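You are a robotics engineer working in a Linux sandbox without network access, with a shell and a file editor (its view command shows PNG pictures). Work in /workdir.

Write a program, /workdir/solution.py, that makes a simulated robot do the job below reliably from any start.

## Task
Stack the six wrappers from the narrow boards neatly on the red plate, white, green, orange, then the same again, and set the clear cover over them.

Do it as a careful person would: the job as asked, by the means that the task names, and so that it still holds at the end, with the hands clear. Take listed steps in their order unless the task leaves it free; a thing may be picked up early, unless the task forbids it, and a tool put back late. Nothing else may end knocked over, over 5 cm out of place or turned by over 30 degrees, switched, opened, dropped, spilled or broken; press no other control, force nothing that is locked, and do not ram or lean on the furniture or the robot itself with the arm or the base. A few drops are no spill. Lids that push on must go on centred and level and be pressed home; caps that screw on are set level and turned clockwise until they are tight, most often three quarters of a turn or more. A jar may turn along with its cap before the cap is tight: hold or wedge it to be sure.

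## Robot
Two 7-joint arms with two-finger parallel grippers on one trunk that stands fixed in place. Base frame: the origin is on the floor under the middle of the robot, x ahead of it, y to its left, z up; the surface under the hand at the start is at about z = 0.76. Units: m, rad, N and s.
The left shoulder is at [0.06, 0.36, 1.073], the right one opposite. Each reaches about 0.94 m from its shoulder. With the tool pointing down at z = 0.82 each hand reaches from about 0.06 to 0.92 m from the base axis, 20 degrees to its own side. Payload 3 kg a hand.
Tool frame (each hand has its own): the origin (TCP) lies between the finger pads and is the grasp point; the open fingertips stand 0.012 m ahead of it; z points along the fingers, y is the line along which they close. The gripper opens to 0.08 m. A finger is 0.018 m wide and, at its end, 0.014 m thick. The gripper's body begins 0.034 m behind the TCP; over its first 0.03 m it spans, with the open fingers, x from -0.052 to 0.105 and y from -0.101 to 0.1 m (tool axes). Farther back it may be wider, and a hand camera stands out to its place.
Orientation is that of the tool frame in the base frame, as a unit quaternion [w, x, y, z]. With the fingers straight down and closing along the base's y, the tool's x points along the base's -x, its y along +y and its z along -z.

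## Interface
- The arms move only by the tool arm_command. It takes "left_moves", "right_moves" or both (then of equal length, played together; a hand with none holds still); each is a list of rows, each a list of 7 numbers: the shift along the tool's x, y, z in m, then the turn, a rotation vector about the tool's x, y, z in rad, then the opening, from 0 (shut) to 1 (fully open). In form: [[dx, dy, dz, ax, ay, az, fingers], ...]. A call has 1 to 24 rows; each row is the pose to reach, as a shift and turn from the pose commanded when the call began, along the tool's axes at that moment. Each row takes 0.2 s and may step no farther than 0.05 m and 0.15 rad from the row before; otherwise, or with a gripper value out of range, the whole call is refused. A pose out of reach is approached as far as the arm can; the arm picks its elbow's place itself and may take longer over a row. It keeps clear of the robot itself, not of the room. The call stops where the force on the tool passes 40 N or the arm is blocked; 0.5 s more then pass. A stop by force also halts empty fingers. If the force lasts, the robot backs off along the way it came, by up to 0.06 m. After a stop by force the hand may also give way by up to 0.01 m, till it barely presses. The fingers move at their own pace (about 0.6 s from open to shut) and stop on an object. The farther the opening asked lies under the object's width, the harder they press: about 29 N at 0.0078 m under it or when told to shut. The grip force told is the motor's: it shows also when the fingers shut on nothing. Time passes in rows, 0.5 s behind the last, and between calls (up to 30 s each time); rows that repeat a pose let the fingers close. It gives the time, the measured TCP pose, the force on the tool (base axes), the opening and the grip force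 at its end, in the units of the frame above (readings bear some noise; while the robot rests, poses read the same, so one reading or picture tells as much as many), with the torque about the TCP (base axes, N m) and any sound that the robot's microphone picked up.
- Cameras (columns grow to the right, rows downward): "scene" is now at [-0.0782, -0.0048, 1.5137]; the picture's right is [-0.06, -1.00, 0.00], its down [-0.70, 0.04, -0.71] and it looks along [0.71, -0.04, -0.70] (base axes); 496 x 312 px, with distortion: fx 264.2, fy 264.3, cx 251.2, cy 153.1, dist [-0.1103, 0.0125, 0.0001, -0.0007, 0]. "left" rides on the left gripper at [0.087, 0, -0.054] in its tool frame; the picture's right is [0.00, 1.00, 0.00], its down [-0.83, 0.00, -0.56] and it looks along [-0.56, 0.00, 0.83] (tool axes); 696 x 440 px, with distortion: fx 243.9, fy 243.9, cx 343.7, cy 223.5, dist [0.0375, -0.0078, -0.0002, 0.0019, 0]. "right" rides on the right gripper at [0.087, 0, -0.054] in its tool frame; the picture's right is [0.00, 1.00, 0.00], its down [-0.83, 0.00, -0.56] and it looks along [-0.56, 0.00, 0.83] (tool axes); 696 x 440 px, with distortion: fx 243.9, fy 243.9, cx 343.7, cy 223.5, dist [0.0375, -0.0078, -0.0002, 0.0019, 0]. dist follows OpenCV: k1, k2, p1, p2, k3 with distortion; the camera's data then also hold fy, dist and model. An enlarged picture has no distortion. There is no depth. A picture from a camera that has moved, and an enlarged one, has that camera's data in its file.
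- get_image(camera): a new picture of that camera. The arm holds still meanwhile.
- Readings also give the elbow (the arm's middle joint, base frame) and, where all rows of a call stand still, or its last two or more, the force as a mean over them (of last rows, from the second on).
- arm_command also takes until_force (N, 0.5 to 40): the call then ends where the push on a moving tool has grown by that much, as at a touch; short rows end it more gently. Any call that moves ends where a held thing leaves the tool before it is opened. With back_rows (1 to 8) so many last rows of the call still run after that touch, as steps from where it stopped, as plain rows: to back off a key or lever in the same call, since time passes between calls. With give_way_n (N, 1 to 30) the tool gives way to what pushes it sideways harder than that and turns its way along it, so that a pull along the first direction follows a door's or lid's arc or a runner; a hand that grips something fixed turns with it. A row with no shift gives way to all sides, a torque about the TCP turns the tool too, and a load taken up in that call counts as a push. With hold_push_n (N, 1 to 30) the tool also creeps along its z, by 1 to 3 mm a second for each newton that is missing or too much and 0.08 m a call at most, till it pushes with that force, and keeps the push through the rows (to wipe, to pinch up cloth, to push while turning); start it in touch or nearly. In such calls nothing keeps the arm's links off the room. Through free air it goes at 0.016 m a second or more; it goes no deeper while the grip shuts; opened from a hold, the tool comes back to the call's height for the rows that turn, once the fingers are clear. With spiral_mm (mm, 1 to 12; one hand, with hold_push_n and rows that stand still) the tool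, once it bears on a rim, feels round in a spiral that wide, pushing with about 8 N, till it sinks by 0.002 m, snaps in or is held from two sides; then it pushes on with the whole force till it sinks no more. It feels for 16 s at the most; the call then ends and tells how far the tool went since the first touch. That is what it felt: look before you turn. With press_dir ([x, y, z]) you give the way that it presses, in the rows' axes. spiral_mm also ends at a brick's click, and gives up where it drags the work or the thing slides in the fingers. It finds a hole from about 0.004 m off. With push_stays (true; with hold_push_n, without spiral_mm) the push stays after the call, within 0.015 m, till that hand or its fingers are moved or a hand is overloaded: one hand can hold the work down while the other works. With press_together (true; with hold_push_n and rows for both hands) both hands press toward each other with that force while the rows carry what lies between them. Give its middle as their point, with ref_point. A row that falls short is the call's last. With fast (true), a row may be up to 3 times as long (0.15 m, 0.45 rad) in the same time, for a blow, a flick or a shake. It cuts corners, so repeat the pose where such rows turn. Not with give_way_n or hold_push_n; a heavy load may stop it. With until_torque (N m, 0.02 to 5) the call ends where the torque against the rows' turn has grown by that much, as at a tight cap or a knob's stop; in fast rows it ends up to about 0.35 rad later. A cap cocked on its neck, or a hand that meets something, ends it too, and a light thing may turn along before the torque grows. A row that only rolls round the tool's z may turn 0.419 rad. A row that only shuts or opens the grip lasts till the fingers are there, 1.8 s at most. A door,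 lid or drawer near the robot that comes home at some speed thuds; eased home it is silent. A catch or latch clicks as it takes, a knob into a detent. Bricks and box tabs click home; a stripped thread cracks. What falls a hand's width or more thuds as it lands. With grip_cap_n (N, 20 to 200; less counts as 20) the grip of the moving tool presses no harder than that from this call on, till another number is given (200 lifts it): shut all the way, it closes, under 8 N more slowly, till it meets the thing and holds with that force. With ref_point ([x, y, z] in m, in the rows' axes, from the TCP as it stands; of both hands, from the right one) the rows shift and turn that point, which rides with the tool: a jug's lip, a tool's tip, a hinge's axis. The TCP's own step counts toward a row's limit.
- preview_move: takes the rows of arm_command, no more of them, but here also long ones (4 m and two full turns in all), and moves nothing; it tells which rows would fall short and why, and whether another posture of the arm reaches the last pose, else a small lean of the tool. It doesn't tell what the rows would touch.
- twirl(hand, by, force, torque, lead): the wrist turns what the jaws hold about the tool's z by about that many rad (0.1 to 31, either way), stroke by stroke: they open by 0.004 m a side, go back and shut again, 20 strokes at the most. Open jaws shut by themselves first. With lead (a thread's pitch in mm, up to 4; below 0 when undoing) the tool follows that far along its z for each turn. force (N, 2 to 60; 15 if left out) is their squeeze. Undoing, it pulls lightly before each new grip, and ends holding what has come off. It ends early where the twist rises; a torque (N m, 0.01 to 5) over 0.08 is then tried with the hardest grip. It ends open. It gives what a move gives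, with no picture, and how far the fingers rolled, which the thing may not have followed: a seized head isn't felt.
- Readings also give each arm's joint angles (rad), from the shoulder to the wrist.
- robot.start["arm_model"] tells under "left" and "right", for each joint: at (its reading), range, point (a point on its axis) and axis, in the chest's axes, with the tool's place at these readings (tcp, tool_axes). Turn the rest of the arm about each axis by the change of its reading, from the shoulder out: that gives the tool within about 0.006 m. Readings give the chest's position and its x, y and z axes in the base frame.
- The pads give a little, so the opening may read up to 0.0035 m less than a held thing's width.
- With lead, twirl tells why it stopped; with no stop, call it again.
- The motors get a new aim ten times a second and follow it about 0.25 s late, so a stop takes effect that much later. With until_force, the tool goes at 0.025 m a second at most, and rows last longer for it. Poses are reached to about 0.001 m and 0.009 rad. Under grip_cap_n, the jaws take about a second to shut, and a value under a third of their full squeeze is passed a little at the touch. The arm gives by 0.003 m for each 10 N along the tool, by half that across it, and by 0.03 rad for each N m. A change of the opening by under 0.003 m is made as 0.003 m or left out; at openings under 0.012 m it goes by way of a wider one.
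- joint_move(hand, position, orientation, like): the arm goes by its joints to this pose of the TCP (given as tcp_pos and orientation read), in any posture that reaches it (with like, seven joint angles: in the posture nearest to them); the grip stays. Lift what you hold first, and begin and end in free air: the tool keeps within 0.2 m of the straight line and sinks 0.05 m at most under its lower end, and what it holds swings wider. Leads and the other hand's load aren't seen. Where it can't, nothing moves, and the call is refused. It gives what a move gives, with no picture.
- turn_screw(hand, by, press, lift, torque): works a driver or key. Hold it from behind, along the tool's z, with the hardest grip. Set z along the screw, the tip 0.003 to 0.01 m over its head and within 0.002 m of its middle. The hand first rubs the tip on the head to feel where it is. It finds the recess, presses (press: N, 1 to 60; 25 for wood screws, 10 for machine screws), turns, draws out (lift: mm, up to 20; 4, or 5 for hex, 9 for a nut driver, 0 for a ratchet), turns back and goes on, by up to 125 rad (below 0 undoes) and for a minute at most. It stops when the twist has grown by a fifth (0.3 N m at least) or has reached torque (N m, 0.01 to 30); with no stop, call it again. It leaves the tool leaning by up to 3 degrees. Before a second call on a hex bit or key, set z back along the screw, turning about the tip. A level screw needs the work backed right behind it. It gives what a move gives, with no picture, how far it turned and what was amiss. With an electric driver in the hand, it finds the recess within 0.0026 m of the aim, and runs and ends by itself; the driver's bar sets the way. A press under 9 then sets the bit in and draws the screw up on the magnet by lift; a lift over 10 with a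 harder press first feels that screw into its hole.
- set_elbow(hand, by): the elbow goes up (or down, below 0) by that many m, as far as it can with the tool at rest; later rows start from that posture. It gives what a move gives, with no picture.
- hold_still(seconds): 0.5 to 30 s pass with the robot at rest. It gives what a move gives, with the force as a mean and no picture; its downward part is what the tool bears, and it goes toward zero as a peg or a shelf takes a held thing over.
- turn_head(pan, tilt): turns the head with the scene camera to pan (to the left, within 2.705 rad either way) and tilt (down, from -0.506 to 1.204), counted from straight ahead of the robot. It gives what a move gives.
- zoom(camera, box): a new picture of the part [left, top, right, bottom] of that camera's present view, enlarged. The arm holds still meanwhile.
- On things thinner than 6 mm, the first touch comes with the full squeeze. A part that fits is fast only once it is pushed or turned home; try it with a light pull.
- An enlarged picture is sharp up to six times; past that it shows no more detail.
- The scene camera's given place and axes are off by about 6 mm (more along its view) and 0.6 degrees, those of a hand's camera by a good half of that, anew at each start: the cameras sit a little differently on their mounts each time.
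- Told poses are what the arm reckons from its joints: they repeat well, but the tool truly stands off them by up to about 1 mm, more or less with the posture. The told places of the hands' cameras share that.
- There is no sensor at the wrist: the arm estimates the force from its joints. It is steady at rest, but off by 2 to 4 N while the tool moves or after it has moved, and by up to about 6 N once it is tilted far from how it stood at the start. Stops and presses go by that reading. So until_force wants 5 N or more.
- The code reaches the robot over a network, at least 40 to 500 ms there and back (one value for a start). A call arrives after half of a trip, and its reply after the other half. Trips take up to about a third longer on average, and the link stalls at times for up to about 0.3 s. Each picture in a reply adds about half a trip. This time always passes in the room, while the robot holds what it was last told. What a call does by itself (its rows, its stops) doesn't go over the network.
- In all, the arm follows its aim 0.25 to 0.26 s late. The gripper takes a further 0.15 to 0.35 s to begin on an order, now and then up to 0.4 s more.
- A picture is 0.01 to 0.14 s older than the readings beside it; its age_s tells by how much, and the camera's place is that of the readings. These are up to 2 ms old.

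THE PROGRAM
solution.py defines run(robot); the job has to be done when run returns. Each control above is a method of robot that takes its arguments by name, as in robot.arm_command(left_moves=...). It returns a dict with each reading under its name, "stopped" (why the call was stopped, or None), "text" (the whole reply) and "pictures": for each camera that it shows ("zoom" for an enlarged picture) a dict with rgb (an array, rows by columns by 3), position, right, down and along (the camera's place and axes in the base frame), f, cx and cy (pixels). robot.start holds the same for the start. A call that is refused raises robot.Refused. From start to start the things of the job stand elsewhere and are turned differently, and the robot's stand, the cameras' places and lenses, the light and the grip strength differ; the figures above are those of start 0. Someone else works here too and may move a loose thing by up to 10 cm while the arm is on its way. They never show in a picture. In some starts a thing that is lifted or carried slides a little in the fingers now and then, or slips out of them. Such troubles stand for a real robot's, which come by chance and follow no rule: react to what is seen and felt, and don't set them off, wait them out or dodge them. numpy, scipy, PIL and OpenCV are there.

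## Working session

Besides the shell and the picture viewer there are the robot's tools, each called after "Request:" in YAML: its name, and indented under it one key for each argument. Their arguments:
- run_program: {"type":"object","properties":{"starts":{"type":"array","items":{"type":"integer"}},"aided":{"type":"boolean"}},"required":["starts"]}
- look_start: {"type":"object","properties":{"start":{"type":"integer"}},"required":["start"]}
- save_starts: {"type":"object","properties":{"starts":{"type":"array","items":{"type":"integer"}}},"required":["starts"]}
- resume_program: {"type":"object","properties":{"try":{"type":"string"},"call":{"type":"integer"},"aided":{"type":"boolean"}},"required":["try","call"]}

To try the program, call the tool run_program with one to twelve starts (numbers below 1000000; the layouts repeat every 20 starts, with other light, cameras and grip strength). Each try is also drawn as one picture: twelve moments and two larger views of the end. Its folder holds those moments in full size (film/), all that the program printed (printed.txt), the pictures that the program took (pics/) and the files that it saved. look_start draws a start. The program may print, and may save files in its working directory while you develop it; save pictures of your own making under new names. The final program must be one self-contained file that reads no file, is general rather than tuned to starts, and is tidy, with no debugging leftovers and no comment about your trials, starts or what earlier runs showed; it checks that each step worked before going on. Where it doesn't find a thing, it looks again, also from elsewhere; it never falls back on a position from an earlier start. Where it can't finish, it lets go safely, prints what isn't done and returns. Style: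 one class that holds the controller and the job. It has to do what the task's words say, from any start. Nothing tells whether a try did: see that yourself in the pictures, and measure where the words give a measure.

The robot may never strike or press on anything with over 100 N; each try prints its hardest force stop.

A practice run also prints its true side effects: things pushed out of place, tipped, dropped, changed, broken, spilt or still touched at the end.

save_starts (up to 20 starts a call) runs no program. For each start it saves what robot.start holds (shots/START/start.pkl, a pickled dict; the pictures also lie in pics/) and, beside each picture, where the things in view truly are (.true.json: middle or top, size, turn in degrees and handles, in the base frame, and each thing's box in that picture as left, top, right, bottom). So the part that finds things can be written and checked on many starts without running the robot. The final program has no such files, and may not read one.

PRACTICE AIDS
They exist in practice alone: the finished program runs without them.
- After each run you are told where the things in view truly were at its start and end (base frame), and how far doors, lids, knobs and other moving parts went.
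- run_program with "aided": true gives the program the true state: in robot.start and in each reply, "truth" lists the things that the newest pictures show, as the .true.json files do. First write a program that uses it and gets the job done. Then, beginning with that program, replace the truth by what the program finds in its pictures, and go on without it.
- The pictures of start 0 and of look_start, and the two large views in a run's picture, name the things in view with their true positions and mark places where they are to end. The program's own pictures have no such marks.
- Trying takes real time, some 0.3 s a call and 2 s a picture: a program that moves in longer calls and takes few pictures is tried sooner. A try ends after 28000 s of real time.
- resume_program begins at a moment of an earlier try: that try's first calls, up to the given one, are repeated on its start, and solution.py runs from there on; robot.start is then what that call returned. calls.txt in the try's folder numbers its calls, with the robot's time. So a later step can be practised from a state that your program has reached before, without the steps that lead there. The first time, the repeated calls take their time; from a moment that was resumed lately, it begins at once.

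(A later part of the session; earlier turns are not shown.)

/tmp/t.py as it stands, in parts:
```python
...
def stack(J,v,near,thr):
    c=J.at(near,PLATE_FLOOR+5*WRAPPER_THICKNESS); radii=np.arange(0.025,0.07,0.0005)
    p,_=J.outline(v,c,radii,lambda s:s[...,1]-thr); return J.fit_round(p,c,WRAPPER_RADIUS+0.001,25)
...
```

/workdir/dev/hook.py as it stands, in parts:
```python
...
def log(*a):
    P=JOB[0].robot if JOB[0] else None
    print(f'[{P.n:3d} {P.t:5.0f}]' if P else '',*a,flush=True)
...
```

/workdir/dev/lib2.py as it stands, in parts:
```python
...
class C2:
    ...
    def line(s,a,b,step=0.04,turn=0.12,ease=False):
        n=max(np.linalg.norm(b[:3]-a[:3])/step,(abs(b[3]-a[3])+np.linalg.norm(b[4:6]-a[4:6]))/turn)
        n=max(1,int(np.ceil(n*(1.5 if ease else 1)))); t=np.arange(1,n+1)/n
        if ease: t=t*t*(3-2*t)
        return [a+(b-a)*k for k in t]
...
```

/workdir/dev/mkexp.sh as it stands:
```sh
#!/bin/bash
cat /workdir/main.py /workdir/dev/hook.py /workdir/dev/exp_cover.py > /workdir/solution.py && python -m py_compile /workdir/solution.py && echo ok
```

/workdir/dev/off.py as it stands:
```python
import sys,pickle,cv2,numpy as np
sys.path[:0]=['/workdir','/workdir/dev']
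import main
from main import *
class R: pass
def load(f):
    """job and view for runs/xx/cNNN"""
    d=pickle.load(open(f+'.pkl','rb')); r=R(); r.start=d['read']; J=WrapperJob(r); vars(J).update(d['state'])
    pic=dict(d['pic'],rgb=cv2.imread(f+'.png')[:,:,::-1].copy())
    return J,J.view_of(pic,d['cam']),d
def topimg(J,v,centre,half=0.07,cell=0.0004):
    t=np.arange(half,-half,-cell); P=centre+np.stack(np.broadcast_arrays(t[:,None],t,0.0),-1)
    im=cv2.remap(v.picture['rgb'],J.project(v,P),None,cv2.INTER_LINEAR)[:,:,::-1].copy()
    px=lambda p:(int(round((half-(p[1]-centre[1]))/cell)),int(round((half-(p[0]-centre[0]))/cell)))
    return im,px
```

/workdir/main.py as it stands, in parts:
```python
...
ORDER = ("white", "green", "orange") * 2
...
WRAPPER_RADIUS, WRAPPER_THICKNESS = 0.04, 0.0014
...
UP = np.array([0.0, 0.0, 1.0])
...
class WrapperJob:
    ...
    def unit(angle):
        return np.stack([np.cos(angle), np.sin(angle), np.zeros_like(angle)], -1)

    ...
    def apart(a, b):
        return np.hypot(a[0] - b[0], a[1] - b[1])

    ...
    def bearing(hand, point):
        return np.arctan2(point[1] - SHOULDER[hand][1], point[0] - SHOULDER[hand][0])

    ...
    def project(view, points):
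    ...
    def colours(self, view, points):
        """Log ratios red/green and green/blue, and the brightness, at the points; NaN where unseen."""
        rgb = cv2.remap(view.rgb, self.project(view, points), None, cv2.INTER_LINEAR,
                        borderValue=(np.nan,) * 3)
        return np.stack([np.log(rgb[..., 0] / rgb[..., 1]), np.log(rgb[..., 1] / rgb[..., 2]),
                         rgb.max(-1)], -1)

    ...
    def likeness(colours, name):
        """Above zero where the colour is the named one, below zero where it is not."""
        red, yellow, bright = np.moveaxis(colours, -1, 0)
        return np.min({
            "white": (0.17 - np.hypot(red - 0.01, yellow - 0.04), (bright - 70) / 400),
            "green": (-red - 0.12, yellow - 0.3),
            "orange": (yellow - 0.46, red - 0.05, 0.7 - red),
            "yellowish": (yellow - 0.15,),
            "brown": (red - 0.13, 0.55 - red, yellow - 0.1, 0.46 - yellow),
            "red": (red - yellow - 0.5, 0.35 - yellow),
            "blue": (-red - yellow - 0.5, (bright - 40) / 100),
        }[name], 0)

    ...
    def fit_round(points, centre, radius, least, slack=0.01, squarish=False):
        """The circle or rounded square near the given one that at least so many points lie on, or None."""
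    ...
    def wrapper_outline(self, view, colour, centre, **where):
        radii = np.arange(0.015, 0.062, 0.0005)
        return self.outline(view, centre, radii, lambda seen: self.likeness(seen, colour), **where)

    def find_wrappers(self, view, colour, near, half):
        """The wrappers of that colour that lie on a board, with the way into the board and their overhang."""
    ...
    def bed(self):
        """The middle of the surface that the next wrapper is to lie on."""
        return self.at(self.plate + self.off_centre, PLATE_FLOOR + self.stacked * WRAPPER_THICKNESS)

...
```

```bash
cd /workdir && sed -i "s/^R=.*/R=np.array(st['arm_model']['left']['range'])/" dev/jstat.py && python dev/jstat.py '021_*' '022_*' '029_*' '031_*'; cat dev/ik.py
```

```text
[[-2.86 -1.73 -2.86  0.1  -2.86 -0.58 -3.65]
 [ 2.86  1.73  2.86  3.04  2.86  3.12  2.08]]
634
031_start316 107 held left [-2.21 -0.99  2.81  1.03 -2.78 -0.57  1.43] 0.01 6 [ 0.59 -0.15  0.88]
031_start316 110 bed left [-2.21 -0.99  2.81  1.03 -2.78 -0.57  1.43] 0.01 6 [ 0.59 -0.15  0.88]
021_start24 143 held left [-1.58 -0.9   2.48  1.82  1.26  0.41 -2.41] 0.39 3 [ 0.49 -0.17  0.8 ]
021_start34 92 held left [-1.51 -0.85  2.48  1.93  1.35  0.37 -2.5 ] 0.39 3 [ 0.46 -0.15  0.79]
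021_start14 86 held left [-1.52 -0.84  2.48  1.94  1.37  0.36 -2.52] 0.38 3 [ 0.46 -0.15  0.79]
029_start54 92 held left [-1.51 -0.84  2.48  1.94  1.35  0.36 -2.5 ] 0.38 3 [ 0.46 -0.15  0.79]
021_start24 140 bed left [-1.93 -0.64  2.86  1.85  0.72  0.14 -2.11] 0.01 3 [ 0.52 -0.2   0.9 ]
021_start34 89 bed left [-1.87 -0.57  2.85  1.98  0.87  0.1  -2.25] 0.01 3 [ 0.48 -0.18  0.89]
029_start54 89 bed left [-1.87 -0.57  2.85  1.98  0.89  0.09 -2.27] 0.02 3 [ 0.49 -0.18  0.9 ]
021_start14 83 bed left [-1.88 -0.56  2.86  1.99  0.88  0.09 -2.27] 0.01 3 [ 0.48 -0.18  0.9 ]
021_start24 38 hover left [-0.99  0.23  1.54  2.65 -1.69  0.47  0.46] 0.38 4 [0.42 0.11 0.89]
021_start14 77 hover left [-2.23  0.25  2.35  2.88 -1.96  0.31  0.53] 0.16 4 [0.4  0.26 0.89]
021_start34 83 hover left [-2.22  0.26  2.35  2.88 -1.95  0.32  0.53] 0.15 4 [0.4  0.26 0.89]
029_start54 83 hover left [-2.22  0.27  2.37  2.89 -1.93  0.33  0.53] 0.14 4 [0.4  0.25 0.89]
021_start30 138 hover right [-1.76  0.29  1.56  2.69 -2.01  0.3   0.34] 0.35 4 [ 0.48 -0.37  0.89]
022_start22 93 bed right [ 0.15  0.3  -0.11  2.45 -0.38 -0.18 -1.24] 0.39 6 [ 0.63 -0.29  0.9 ]
021_start0 96 hover left [-1.58  0.32  1.61  2.69 -1.82  0.46  0.39] 0.35 4 [0.48 0.3  0.89]
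029_start40 78 hover left [-1.59  0.33  1.6   2.69 -1.83  0.46  0.38] 0.34 4 [0.49 0.3  0.89]
029_start57 121 bed right [-0.42  0.34  0.45  2.29 -1.67  0.02 -0.15] 0.59 6 [ 0.6  -0.24  0.89]
022_start31 123 bed right [-0.93  0.36  0.89  2.39 -1.86  0.13 -0.04] 0.64 4 [ 0.57 -0.28  0.9 ]
021_start36 72 hover left [-1.67  0.37  1.89  2.82 -1.8   0.55  0.46] 0.22 4 [0.43 0.24 0.89]
031_start316 79 hover left [-1.72  0.38  1.9   2.83 -1.83  0.55  0.45] 0.21 4 [0.43 0.25 0.89]
029_start41 72 hover left [-1.33  0.39  1.49  2.66 -1.97  0.39  0.26] 0.37 4 [0.47 0.21 0.89]
021_start1 72 hover left [-1.31  0.42  1.47  2.65 -1.94  0.42  0.23] 0.39 4 [0.48 0.22 0.89]
022_start25 75 hover left [-1.11  0.42  1.2   2.5  -1.89  0.36  0.14] 0.53 4 [0.54 0.24 0.89]
022_start32 121 bed right [-0.36  0.42  0.49  2.21 -1.49  0.07 -0.34] 0.64 6 [ 0.63 -0.2   0.9 ]
022_start22 87 hover right [-1.89  0.43  1.1   2.59 -1.94 -0.09 -0.62] 0.45 4 [ 0.46 -0.52  0.89]
022_start31 36 hover right [-0.39  0.47  1.16  2.41 -1.66  0.65  0.34] 0.63 4 [0.44 0.01 0.89]
022_start35 127 bed right [-0.43  0.47  0.57  2.18 -1.45  0.11 -0.4 ] 0.69 6 [ 0.64 -0.19  0.89]
by margin
031_start316 105 bed left [-2.22 -0.98  2.83  1.04 -2.78 -0.58  1.42] -0.01 6 [ 0.59 -0.15  0.88]
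031_start316 102 held left [-2.22 -0.98  2.82  1.05 -2.79 -0.58  1.43] -0.00 6 [ 0.59 -0.15  0.88]
022_start33 143 cover over right [ 0.55  0.59 -0.56  2.39 -0.47 -0.57 -2.56] 0.00 6 [ 0.65 -0.3   0.85]
021_start14 83 bed left [-1.88 -0.56  2.86  1.99  0.88  0.09 -2.27] 0.01 3 [ 0.48 -0.18  0.9 ]
021_start24 140 bed left [-1.93 -0.64  2.86  1.85  0.72  0.14 -2.11] 0.01 3 [ 0.52 -0.2   0.9 ]
021_start34 89 bed left [-1.87 -0.57  2.85  1.98  0.87  0.1  -2.25] 0.01 3 [ 0.48 -0.18  0.89]
029_start54 89 bed left [-1.87 -0.57  2.85  1.98  0.89  0.09 -2.27] 0.02 3 [ 0.49 -0.18  0.9 ]
029_start54 83 hover left [-2.22  0.27  2.37  2.89 -1.93  0.33  0.53] 0.14 4 [0.4  0.25 0.89]
021_start34 83 hover left [-2.22  0.26  2.35  2.88 -1.95  0.32  0.53] 0.15 4 [0.4  0.26 0.89]
029_start59 150 cover over left [ 0.23  1.57  1.15  0.8  -1.65  0.56 -2.6 ] 0.16 2 [ 0.75 -0.21  0.85]
021_start14 77 hover left [-2.23  0.25  2.35  2.88 -1.96  0.31  0.53] 0.16 4 [0.4  0.26 0.89]
021_start19 146 cover over left [ 0.24  1.56  1.13  0.79 -1.59  0.59 -2.64] 0.17 2 [ 0.75 -0.21  0.85]
021_start24 103 held right [-0.03  0.44  0.52  2.67  0.64 -0.39 -2.17] 0.19 6 [ 0.48 -0.2   0.8 ]
031_start316 79 hover left [-1.72  0.38  1.9   2.83 -1.83  0.55  0.45] 0.21 4 [0.43 0.25 0.89]
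021_start36 72 hover left [-1.67  0.37  1.89  2.82 -1.8   0.55  0.46] 0.22 4 [0.43 0.24 0.89]
021_start24 134 hover left [-1.58  0.4   1.79  2.8  -1.93  0.47  0.36] 0.24 4 [0.43 0.22 0.89]
029_start53 143 cover over right [ 0.36  0.5  -0.45  2.26 -1.03 -0.29 -2.13] 0.28 6 [ 0.65 -0.3   0.85]
022_start38 90 held left [-0.33  1.44  1.24  1.73 -1.78  0.93 -0.75] 0.29 2 [ 0.61 -0.08  0.79]
022_start25 52 held left [-0.21  1.43  1.22  1.66 -1.75  0.92 -0.78] 0.30 2 [ 0.58 -0.13  0.79]
022_start27 80 held left [-0.21  1.43  1.23  1.74 -1.78  0.93 -0.75] 0.30 2 [ 0.54 -0.15  0.79]
022_start38 87 bed left [-0.35  1.43  1.39  1.7  -1.85  0.95 -0.76] 0.30 2 [ 0.64 -0.11  0.9 ]
import sys,pickle; sys.path[:0]=['/workdir','/workdir/dev']
from main import *; from layouts import *
np.set_printoptions(precision=2,suppress=True,linewidth=170)
class R: pass
r=R(); r.start=pickle.load(open('/workdir/shots/0/start.pkl','rb')); J=WrapperJob(r); M=r.start['arm_model']
def rot(a,t):
    K=np.array([[0,-a[2],a[1]],[a[2],0,-a[0]],[-a[1],a[0],0]]); return np.eye(3)+np.sin(t)*K+(1-np.cos(t))*K@K
def fk(h,q):
    m=M[h]; p=np.array(m['tcp']); A=np.array(m['tool_axes']).T
    for i in range(6,-1,-1):
        T=rot(m['axis'][i],q[i]-m['at'][i]); p=m['point'][i]+T@(p-m['point'][i]); A=T@A
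    return p+[0,0,1.073],A
def nearest(h,goal,like,n=6):
    G=J.axes(goal); lo,hi=np.array(M[h]['range']).T; best=None; rng=np.random.default_rng(0)
    def f(q):
        p,A=fk(h,q); return np.r_[p-goal[:3],0.2*(A-G).ravel(),0.003*(q-like)]
    for k in range(n):
        q=least_squares(f,np.clip(like+(k>0)*rng.normal(0,1,7),lo+.01,hi-.01),bounds=(lo,hi),max_nfev=40).x
        if np.linalg.norm(f(q)[:12])<0.003 and (best is None or np.linalg.norm(q-like)<np.linalg.norm(best-like)): best=q
    return best
def like(h,g,base):
    b=SIDE[h]*J.bearing(h,g); l=np.array(base,float); l[0]-=b; l[6]+=SIDE[h]*g[3]-b; return l
if __name__=='__main__':
  G={'hover':[],'knob':[],'knobplate':[],'park':[]}
  for s in range(0,20,2):
    W,P,C=layout(s); J.plate=P; J.knob=J.at(C,KNOB_TOP); J.stack=P
    for n,p,d in (W[0],W[2],W[3],W[5]):
        w=SimpleNamespace(centre=p,radius=0.04,heading=np.arctan2(d[1],d[0])); _,h,hd=J.plan_grip(w)
        G['hover'].append((h,J.raised(J.grip_pose(h,w,hd,0,0.87),0.98)))
    h=J.cover_hand(); G['knob'].append((h,J.raised(J.knob_pose(h,J.knob+0.17*UP,0.06,CAMERA),0.98))); G['knobplate'].append((h,J.raised(J.knob_pose(h,P+0.22*UP,0.06,CAMERA),0.98)))
  G['park']=[('left',J.leaning(np.array([0.58,0.58,1.02]),0.0,-1.2,0.0,0.08))]
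  for base in ([-0.9,0.8,1.0,2.1,-1.3,0.8,1.0],[-1.0,1.0,1.2,2.1,-1.3,1.0,0.8]):
    print(base)
    for k,v in G.items():
        Q=[nearest(h,g,like(h,g,base),3) for h,g in v]; Q=np.array([q for q in Q if q is not None])
        print(' ',k,len(Q),'/',len(v),'min',Q.min(0),'max',Q.max(0))
```

```bash
cd /workdir && cat > dev/t1.py <<'EOF'
from off import *
np.set_printoptions(precision=2,suppress=True,linewidth=200)
ims=[]
for f in sys.argv[1:]:
    J,v,d=load(f); hand=d['cam']; bed=J.bed(); top=bed+0.0007*UP; heading=J.bearing(hand,bed)
    far=heading+np.radians(np.arange(-70,71,2))
    pts,_=J.wrapper_outline(v,J.taken.colour,top,angles=far)
    im,px=topimg(J,v,top)
    t=np.arange(0.07,-0.07,-0.0004); P=top+np.stack(np.broadcast_arrays(t[:,None],t,0.0),-1)
    C=J.colours(v,P); L=J.likeness(C,J.taken.colour)
    m=np.repeat((np.nan_to_num(L)>0)[...,None]*255,3,2).astype(np.uint8)
    for p in pts: cv2.circle(im,px(p),1,(255,0,0),-1)
    ims.append(np.vstack([im,m]))
    for r in (0.0,0.015,0.025,0.032):
        q=top+r*J.unit(np.array(heading)); u=J.project(v,q[None,None])[0,0].astype(int)
        print(f,r,v.picture['rgb'][u[1],u[0]],J.colours(v,q[None,None])[0,0])
cv2.imwrite('/tmp/a.png',np.hstack(ims))
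EOF
PYTHONPATH=dev python dev/t1.py runs/031_start123/c155 runs/031_start123/c161 runs/031_start123/c107 runs/031_start123/c083
```

```text
Traceback (most recent call last):
  File "/workdir/dev/t1.py", line 1, in <module>
    from off import *
  File "/workdir/dev/off.py", line 1, in <module>
    import sys,pickle,cv2,numpy as np
ModuleNotFoundError: No module named 'cv2'
```

View /tmp/a.png

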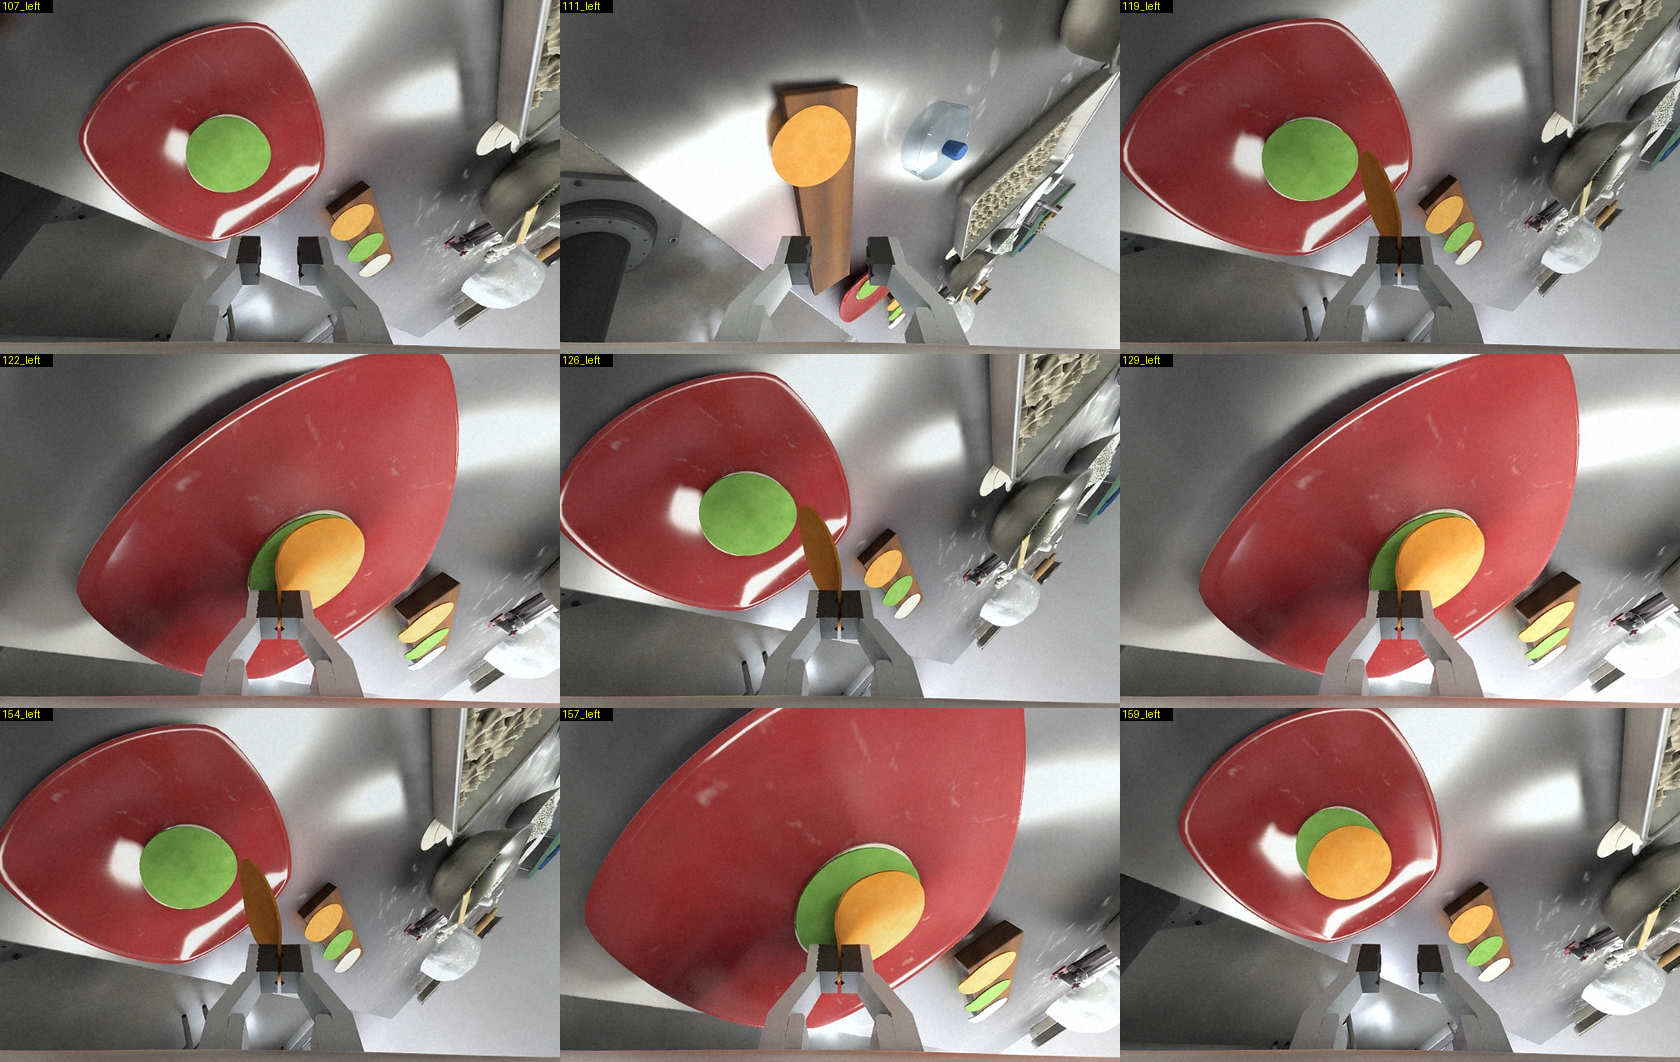

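```bash
cd /workdir && python dev/t1.py runs/031_start123/c155 runs/031_start123/c161 runs/031_start123/c107 runs/031_start123/c083
```

```text
runs/031_start123/c155 0.0 [223 176  95] [  0.2    0.57 222.9 ]
runs/031_start123/c155 0.015 [215 178 102] [  0.17   0.53 221.88]
runs/031_start123/c155 0.025 [224 191 116] [  0.13   0.46 224.77]
runs/031_start123/c155 0.032 [220 193 118] [  0.12   0.46 222.37]
runs/031_start123/c161 0.0 [253 204 115] [  0.2    0.55 254.96]
runs/031_start123/c161 0.015 [253 211 121] [  0.16   0.52 255.23]
runs/031_start123/c161 0.025 [255 221 134] [  0.12   0.46 255.75]
runs/031_start123/c161 0.032 [252 223 140] [  0.11   0.44 254.95]
runs/031_start123/c107 0.0 [190 124  49] [  0.37   0.81 183.92]
runs/031_start123/c107 0.015 [200 127  50] [  0.38   0.84 192.15]
runs/031_start123/c107 0.025 [198 127  48] [  0.37   0.85 193.08]
runs/031_start123/c107 0.032 [200 128  50] [  0.37   0.85 191.41]
runs/031_start123/c083 0.0 [157 205 105] [ -0.27   0.63 208.67]
runs/031_start123/c083 0.015 [157 209 102] [ -0.29   0.69 214.27]
runs/031_start123/c083 0.025 [160 212 105] [ -0.28   0.65 218.6 ]
runs/031_start123/c083 0.032 [171 223 115] [ -0.27   0.64 224.57]
```

View /tmp/a.png

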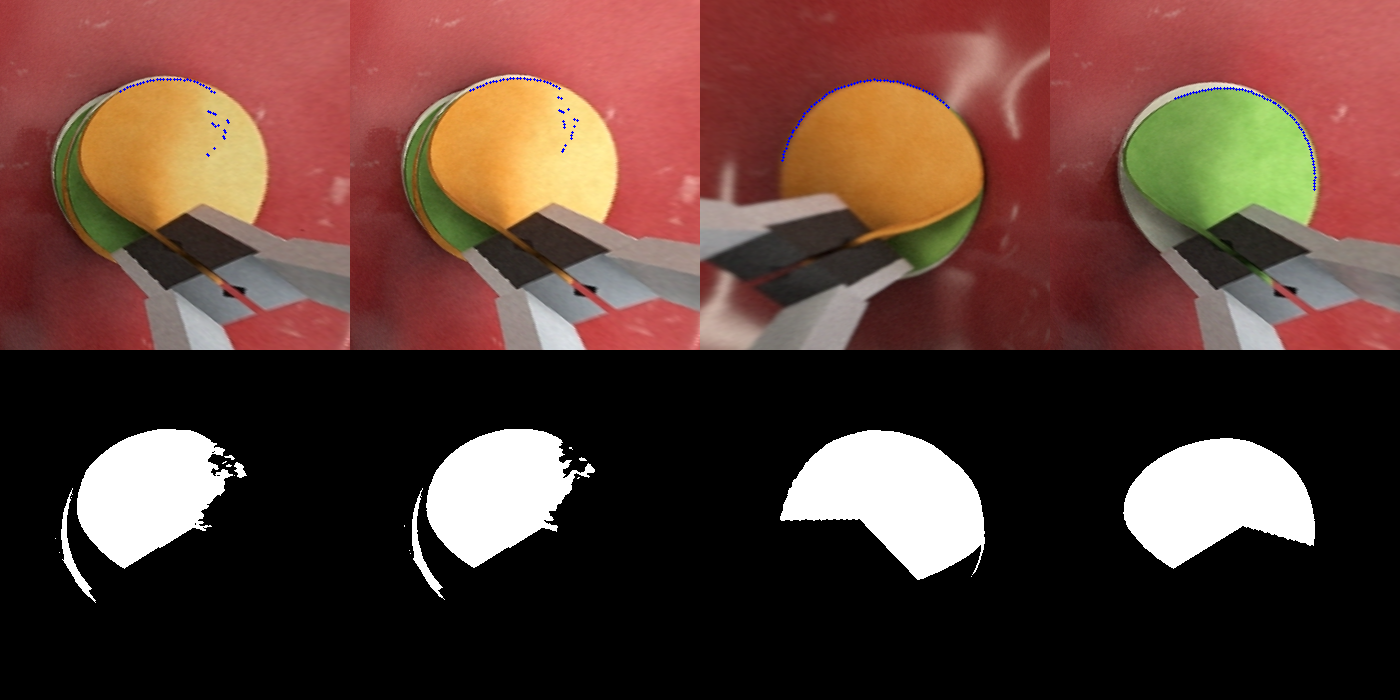

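```bash
cd /workdir && cat > dev/colstat.py <<'EOF'
from off import *
import glob,re
from multiprocessing import Pool
def job(a):
    f,tag=a
    try: J,v,d=load(f)
    except Exception as e: return []
    T=d['truth'] or []; out=[]; hand=d['cam']
    ang=J.unit(np.radians(np.arange(0,360,10)))
    def ring(c,rs,an=ang): return J.colours(v,c+np.array(rs)[:,None,None]*an).reshape(-1,3)
    if tag=='hover':
        tcp=np.array(d['read'][hand+'_tcp_pos'])
        W=[t for t in T if t['name'].split()[0] in ORDER and abs(t['centre'][2]-0.78)<0.002]
        if not W: return []
        t=min(W,key=lambda t:J.apart(t['centre'],tcp)); c=np.array(t['centre'])
        out.append(('board '+t['name'].split()[0],f,ring(c,[0.015,0.025,0.033])))
        B=[b for b in T if b['name']=='narrow board' and J.apart(b['centre'],c)<0.13]
        if B:
            ws=J.find_wrappers(v,t['name'].split()[0],c,0.02)
            if ws:
                h=ws[0].heading; out.append(('wood',f,ring(c,[0.047,0.05],J.unit(h+np.radians(np.r_[-88:-30:5,30:88:5])))))
    elif tag=='held':
        bed=J.bed(); h=J.bearing(hand,bed)
        if d['read'][hand+'_tcp_pos'][2]>0.82: return []
        out.append(('stack '+J.taken.colour,f,ring(bed,[0.015,0.022,0.029],J.unit(h+np.radians(np.arange(-70,71,5))))))
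        out.append(('plate',f,ring(bed,[0.052,0.06],J.unit(h+np.radians(np.arange(-70,71,5))))))
    elif tag=='laid':
        out.append(('stack '+J.taken.colour,f,ring(J.bed(),[0.015,0.022,0.029])))
    return out
if __name__=='__main__':
    jobs=[]
    for d in sorted(sum([glob.glob('runs/'+p) for p in sys.argv[1:]],[])):
        try: L=open(d+'/log.txt').read().split('\n')
        except: continue
        for l in L:
            m=re.match(r'\[ *(\d+) +\d+\] (held|hover|laid)',l)
            if m: jobs.append((f'{d}/c{int(m[1]):03d}',m[2]))
    with Pool(8) as p: res=sum(p.map(job,jobs,8),[])
    pickle.dump(res,open('/tmp/col.pkl','wb')); print(len(jobs),len(res))
EOF
nproc; ls -d runs/*/ | cut -d_ -f1 | uniq -c | tail -16; time python dev/colstat.py '01[5-9]_*' '02[0129]_*' '031_*'
cat > dev/colplot.py <<'EOF'
import pickle,numpy as np,cv2
res=pickle.load(open('/tmp/col.pkl','rb'))
col={'white':(255,255,255),'green':(0,255,0),'orange':(0,160,255),'wood':(255,120,60),'plate':(60,60,255)}
ims=[]
for grp in (('board white','board green','board orange','wood'),('stack white','stack green','stack orange','plate')):
    im=np.zeros((700,850,3),np.uint8); px=lambda r,y:(np.round((r+0.6)*400).astype(int),np.round((1.45-y)*400).astype(int))
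    for k in np.arange(-0.6,1.5,0.1):
        a=px(np.array(k),np.array(k)); g=(90,90,90) if abs(k)<0.01 else (35,35,35)
        cv2.line(im,(int(a[0]),0),(int(a[0]),700),g); cv2.line(im,(0,int(a[1])),(850,int(a[1])),g)
    for n in grp[::-1]:
        C=np.vstack([r[2] for r in res if r[0]==n]); C=C[np.isfinite(C[:,0])]
        x,y=px(C[:,0],C[:,1]); k=(x>=0)&(x<850)&(y>=0)&(y<700); im[y[k],x[k]]=col[n.split()[-1]]
        print(n,len(C),np.round(np.percentile(C,[0.1,1,50,99,99.9],axis=0).T,2).tolist())
    ims.append(im)
cv2.imwrite('/tmp/a.png',np.hstack(ims))
EOF
python dev/colplot.py
```

```text
2
      1 runs/016
      1 runs/017
      5 runs/018
      7 runs/019
      1 runs/020
      8 runs/021
     12 runs/022
      1 runs/023
      1 runs/024
      1 runs/025
      1 runs/026
      1 runs/027
      1 runs/028
      8 runs/029
     12 runs/030
      2 runs/031multiprocessing.pool.RemoteTraceback: 
"""
Traceback (most recent call last):
  File "/workdir/dev/colstat.py", line 25, in job
    out.append(('stack '+J.taken.colour,f,ring(bed,[0.015,0.022,0.029],J.unit(h+np.radians(np.arange(-70,71,5))))))
                         ^^^^^^^^^^^^^^
AttributeError: 'NoneType' object has no attribute 'colour'
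"""

The above exception was the direct cause of the following exception:

Traceback (most recent call last):
  File "/workdir/dev/colstat.py", line 38, in <module>
    with Pool(8) as p: res=sum(p.map(job,jobs,8),[])
                               ~~~~~^^^^^^^^^^^^
AttributeError: 'NoneType' object has no attribute 'colour'

real	0m28.215s
user	0m52.772s
sys	0m2.382s
Traceback (most recent call last):
  File "/workdir/dev/colplot.py", line 2, in <module>
    res=pickle.load(open('/tmp/col.pkl','rb'))
                    ~~~~^^^^^^^^^^^^^^^^^^^^^
FileNotFoundError: [Errno 2] No such file or directory: '/tmp/col.pkl'
```

View /tmp/a.png

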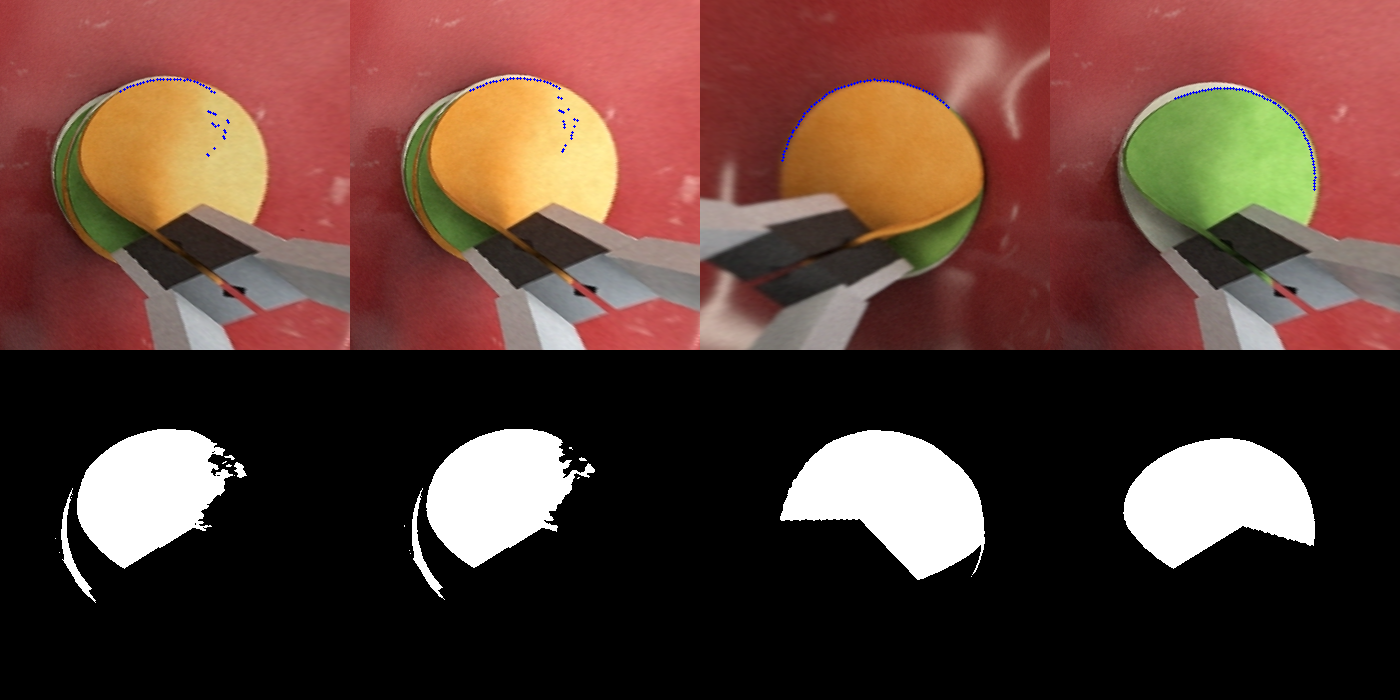

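```bash
cd /workdir && sed -i "s/J.taken.colour/ORDER[J.stacked]/g; s/Pool(8)/Pool(2)/" dev/colstat.py && python - <<'EOF'
s=open('/workdir/dev/colstat.py').read()
s=s.replace("def job(a):","def job(a):\n    try: return job_(a)\n    except Exception: return []\ndef job_(a):")
open('/workdir/dev/colstat.py','w').write(s)
EOF
rm /tmp/a.png; time python dev/colstat.py '01[89]_*' '02[129]_*' '031_*' && python dev/colplot.py
```

```text
781 1307
wood 11712 [[0.0, 0.07, 0.31, 0.36, 0.38], [-0.01, 0.03, 0.27, 0.36, 0.4], [62.59, 78.43, 121.25, 176.51, 197.96]]
board orange 8748 [[0.18, 0.22, 0.38, 0.44, 0.46], [0.6, 0.65, 0.82, 0.93, 0.97], [159.96, 169.98, 224.27, 266.75, 268.37]]
board green 8748 [[-0.37, -0.36, -0.32, -0.28, -0.26], [0.6, 0.62, 0.69, 0.75, 0.77], [98.07, 106.49, 163.47, 213.8, 219.63]]
board white 8856 [[-0.04, -0.03, 0.01, 0.03, 0.04], [-0.0, 0.02, 0.08, 0.1, 0.1], [137.54, 146.43, 207.47, 261.4, 267.81]]
plate 16267 [[0.08, 0.15, 0.86, 1.1, 1.16], [-0.09, -0.07, -0.02, 0.03, 0.07], [87.54, 96.42, 148.93, 232.25, 258.12]]
stack orange 15931 [[0.09, 0.18, 0.39, 0.44, 0.46], [0.42, 0.61, 0.83, 0.94, 0.97], [135.17, 152.82, 212.75, 264.52, 268.1]]
stack green 17145 [[-0.38, -0.37, -0.33, -0.28, -0.27], [0.61, 0.64, 0.7, 0.76, 0.78], [96.28, 108.7, 158.5, 224.52, 246.18]]
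stack white 16875 [[-0.06, -0.05, 0.0, 0.03, 0.04], [-0.03, 0.01, 0.08, 0.1, 0.11], [135.49, 150.63, 210.48, 263.79, 268.77]]
real	0m29.673s
user	0m56.943s
sys	0m1.427s
```

View /tmp/a.png

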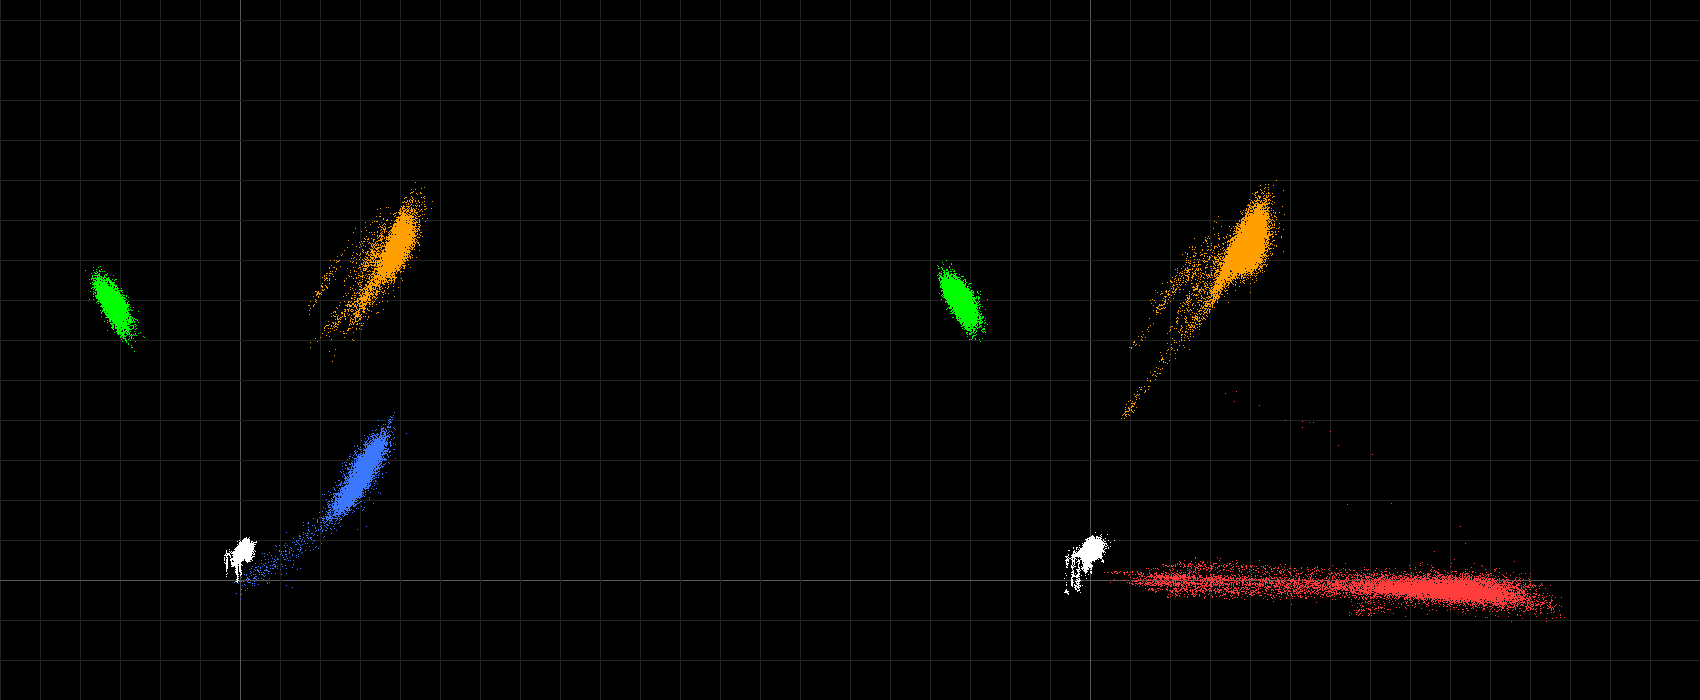

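```bash
cd /workdir && cat > dev/heldstat.py <<'EOF'
from off import *
import glob,re
from multiprocessing import Pool
def job(a):
    f,tag=a
    try: J,v,d=load(f)
    except Exception: return None
    hand=d['cam']; col=ORDER[min(J.stacked,5)]; T=d['truth'] or []
    if tag=='held':
        if d['read'][hand+'_tcp_pos'][2]>0.82: return None
        bed=J.bed(); top=bed+0.0007*UP; h=J.bearing(hand,bed)
        pts,_=J.wrapper_outline(v,col,top,angles=h+np.radians(np.arange(-70,71,2)))
        L=J.fit_round(pts,top,WRAPPER_RADIUS,10,slack=1e-5)
        return (f,tag,col,L and L.support,L and L.centre)
    if tag=='laid':
        ring=J.bed()+0.0014*UP+np.array([0.026,0.03])[:,None,None]*J.unit(np.radians(np.arange(0,360,4)))
        return (f,tag,col,np.mean(J.likeness(J.colours(v,ring),col)>0),None)
    if tag=='hover':
        tcp=np.array(d['read'][hand+'_tcp_pos'])
        W=[t for t in T if t['name']==col+' wrapper' and abs(t['centre'][2]-0.78)<0.002]
        if not W: return None
        c=np.array(min(W,key=lambda t:J.apart(t['centre'],tcp))['centre']); ws=J.find_wrappers(v,col,c,0.13)
        if not ws: return (f,tag,col,None,None)
        w=min(ws,key=lambda w:J.apart(w.centre,c)); e=J.unit(w.heading)
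        return (f,tag,col,w.support,np.r_[(w.centre-c)@e,(w.centre-c)@np.cross(UP,e),w.radius,w.overhang,(w.centre-c)@e-w.radius+0.04])
if __name__=='__main__':
    jobs=[]
    for d in sorted(sum([glob.glob('runs/'+p) for p in sys.argv[2:]],[])):
        try: L=open(d+'/log.txt').read().split('\n')
        except: continue
        for l in L:
            m=re.match(r'\[ *(\d+) +\d+\] (held|hover|laid)',l)
            if m: jobs.append((f'{d}/c{int(m[1]):03d}',m[2]))
    with Pool(2) as p: res=[r for r in p.map(job,jobs,8) if r]
    pickle.dump(res,open(sys.argv[1],'wb'))
    np.set_printoptions(precision=2,suppress=True,linewidth=200)
    for tag in ('hover','held','laid'):
        for col in ORDER[:3]:
            R=[r for r in res if r[1]==tag and r[2]==col]; R.sort(key=lambda r:r[3] or 0)
            print(tag,col,len(R),[(r[0][5:],r[3] and round(float(r[3]),2)) for r in R[:4]])
            if tag=='hover':
                E=1000*np.array([r[4] for r in R if r[4] is not None]); print('    mean',E.mean(0),'sd',E.std(0),'min',E.min(0),'max',E.max(0))
EOF
python dev/heldstat.py /tmp/old.pkl '02[129]_*' '031_*'
python - <<'EOF'
s=open('/workdir/main.py').read()
s=s.replace('''        red, yellow, bright = np.moveaxis(colours, -1, 0)
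''','''        red, yellow, bright = np.moveaxis(colours, -1, 0)
        golden = yellow - 0.65 * red - 0.22  # parts orange from wood and from red, also where a lamp glares
''')
s=s.replace('''"orange": (yellow - 0.46, red - 0.05, 0.7 - red),''','''"orange": (golden, red + 0.02, 0.7 - red),''')
s=s.replace('''"brown": (red - 0.13, 0.55 - red, yellow - 0.1, 0.46 - yellow),''','''"brown": (red - 0.13, 0.55 - red, yellow - 0.1, -golden),''')
open('/workdir/main.py','w').write(s)
EOF
echo NEW; python dev/heldstat.py /tmp/new.pkl '02[129]_*' '031_*'
python - <<'EOF'
import pickle,numpy as np
a,b=(pickle.load(open(f'/tmp/{n}.pkl','rb')) for n in('old','new'))
D=np.array([1000*np.linalg.norm(x[4]-y[4]) for x,y in zip(a,b) if x[1]=='held' and x[2]=='orange' and x[4] is not None and y[4] is not None]); print(np.round(np.sort(D)[[len(D)//2,-8,-4,-3,-2,-1]],2))
EOF
```

```text
hover white 59 [('029_start53/c038', 54.0), ('022_start22/c050', 56.0), ('022_start31/c036', 56.0), ('021_start24/c038', 57.0)]
    mean [-0.13 -0.09 40.88 16.81 -1.01] sd [1.12 0.74 0.64 1.26 1.59] min [-2.7  -2.   39.74 14.74 -4.92] max [ 2.06  1.61 42.35 18.85  1.45]
hover green 59 [('022_start23/c109', 51.0), ('022_start32/c100', 51.0), ('021_start24/c109', 52.0), ('021_start36/c106', 52.0)]
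    mean [ 0.05 -0.03 39.93 15.73  0.12] sd [0.68 0.71 0.29 0.67 0.69] min [-1.5  -1.85 39.28 14.28 -1.31] max [ 1.35  1.57 40.5  17.5   1.58]
hover orange 59 [('022_start22/c132', 58.0), ('022_start31/c117', 58.0), ('022_start35/c121', 58.0), ('029_start59/c117', 58.0)]
    mean [-0.03  0.23 41.38 17.35 -1.41] sd [1.08 0.72 0.73 2.08 1.65] min [-1.96 -1.26 39.61 12.61 -4.41] max [ 2.81  1.69 42.45 20.35  2.4 ]
held white 69 [('022_start22/c111', 55.0), ('022_start38/c105', 56.0), ('022_start28/c102', 57.0), ('022_start31/c090', 60.0)]
held green 76 [('029_start48/c107', 47.0), ('021_start24/c124', 51.0), ('022_start28/c117', 52.0), ('022_start32/c109', 53.0)]
held orange 63 [('031_start123/c155', 15.0), ('031_start123/c161', 28.0), ('029_start53/c128', 54.0), ('022_start22/c096', 55.0)]
laid white 59 [('021_start0/c064', 1.0), ('021_start0/c129', 1.0), ('021_start1/c048', 1.0), ('021_start1/c099', 1.0)]
laid green 59 [('021_start0/c088', 1.0), ('021_start0/c147', 1.0), ('021_start1/c064', 1.0), ('021_start1/c123', 1.0)]
laid orange 58 [('021_start0/c113', 1.0), ('021_start0/c165', 1.0), ('021_start1/c083', 1.0), ('021_start1/c141', 1.0)]
NEW
hover white 59 [('029_start53/c038', 54.0), ('022_start22/c050', 56.0), ('022_start31/c036', 56.0), ('021_start24/c038', 57.0)]
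    mean [-0.13 -0.09 40.87 16.79 -1.  ] sd [1.12 0.74 0.64 1.27 1.59] min [-2.7  -2.   39.74 14.74 -4.92] max [ 2.06  1.61 42.35 18.85  1.45]
hover green 59 [('031_start123/c128', 43.0), ('021_start30/c059', 47.0), ('022_start29/c051', 49.0), ('022_start31/c096', 49.0)]
    mean [ 0.06 -0.03 39.93 15.71  0.12] sd [0.68 0.71 0.3  0.69 0.69] min [-1.5  -1.85 39.28 14.28 -1.31] max [ 1.35  1.56 40.55 17.55  1.58]
hover orange 59 [('022_start31/c117', 57.0), ('022_start22/c132', 58.0), ('022_start35/c121', 58.0), ('029_start59/c117', 58.0)]
    mean [ 0.07  0.16 41.39 17.19 -1.33] sd [1.09 0.73 0.66 1.98 1.6 ] min [-1.92 -1.38 39.73 12.73 -4.31] max [ 2.93  1.65 42.39 20.32  2.12]
held white 69 [('022_start22/c111', 55.0), ('022_start38/c105', 56.0), ('022_start28/c102', 57.0), ('022_start31/c090', 60.0)]
held green 76 [('029_start48/c107', 47.0), ('021_start24/c124', 51.0), ('022_start28/c117', 52.0), ('022_start32/c109', 53.0)]
held orange 63 [('029_start53/c128', 55.0), ('021_start19/c079', 57.0), ('022_start22/c096', 57.0), ('021_start24/c143', 59.0)]
laid white 59 [('021_start0/c064', 1.0), ('021_start0/c129', 1.0), ('021_start1/c048', 1.0), ('021_start1/c099', 1.0)]
laid green 59 [('021_start0/c088', 1.0), ('021_start0/c147', 1.0), ('021_start1/c064', 1.0), ('021_start1/c123', 1.0)]
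laid orange 58 [('021_start0/c113', 1.0), ('021_start0/c165', 1.0), ('021_start1/c083', 1.0), ('021_start1/c141', 1.0)]
[ 0.68  0.83  0.92  0.96  0.96 12.49]
```

```bash
cd /workdir && cat dev/vis_test.py; ls shots | wc -l
```

```text
import sys,time; sys.path[:0]=['/workdir','/workdir/dev']
from main import *; from layouts import *
np.set_printoptions(precision=1,suppress=True,linewidth=170)
class R: pass
mid=np.array([0.65,-0.2,0.76]); E={}; miss=[]; t0=time.time()
for s in range(20):
    r=R(); r.start=pickle.load(open(f'/workdir/shots/{s}/start.pkl','rb')); J=WrapperJob(r); W,P,C=layout(s); line=f'{s}:'
    for cam,pic in r.start['pictures'].items():
        v=J.view_of(pic,cam); k='s' if cam=='scene' else 'h'; n=0
        for col in ORDER[:3]:
            for w in J.find_wrappers(v,col,mid,0.7):
                t=min(W,key=lambda t:J.apart(t[1],w.centre))
                if t[0]!=col or J.apart(t[1],w.centre)>0.03: print('FALSE',s,cam,col,w.centre*1000); continue
                n+=1; E.setdefault('w'+k,[]).append([*(1000*(w.centre-t[1])[:2]),1000*w.radius,np.degrees(w.heading-np.arctan2(t[2][1],t[2][0])),1000*w.overhang,w.support])
        p=J.find_plate(v,mid,0.5); kn=J.find_knob(v,mid,0.6)
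        if p is not None: E.setdefault('p'+k,[]).append(1000*(p-P)[:2])
        if kn is not None: E.setdefault('k'+k,[]).append(1000*(kn-C)[:2])
        line+=f' {cam[0]}{n}'+'-P'[p is not None]+'-K'[kn is not None]
    print(line,end=' | ' if s%4<3 else '\n')
for k,v in E.items():
    v=np.array(v); print(k,len(v),'mean',v.mean(0),'sd',v.std(0),'min',v.min(0),'max',v.max(0))
print((time.time()-t0)/60)
20
```

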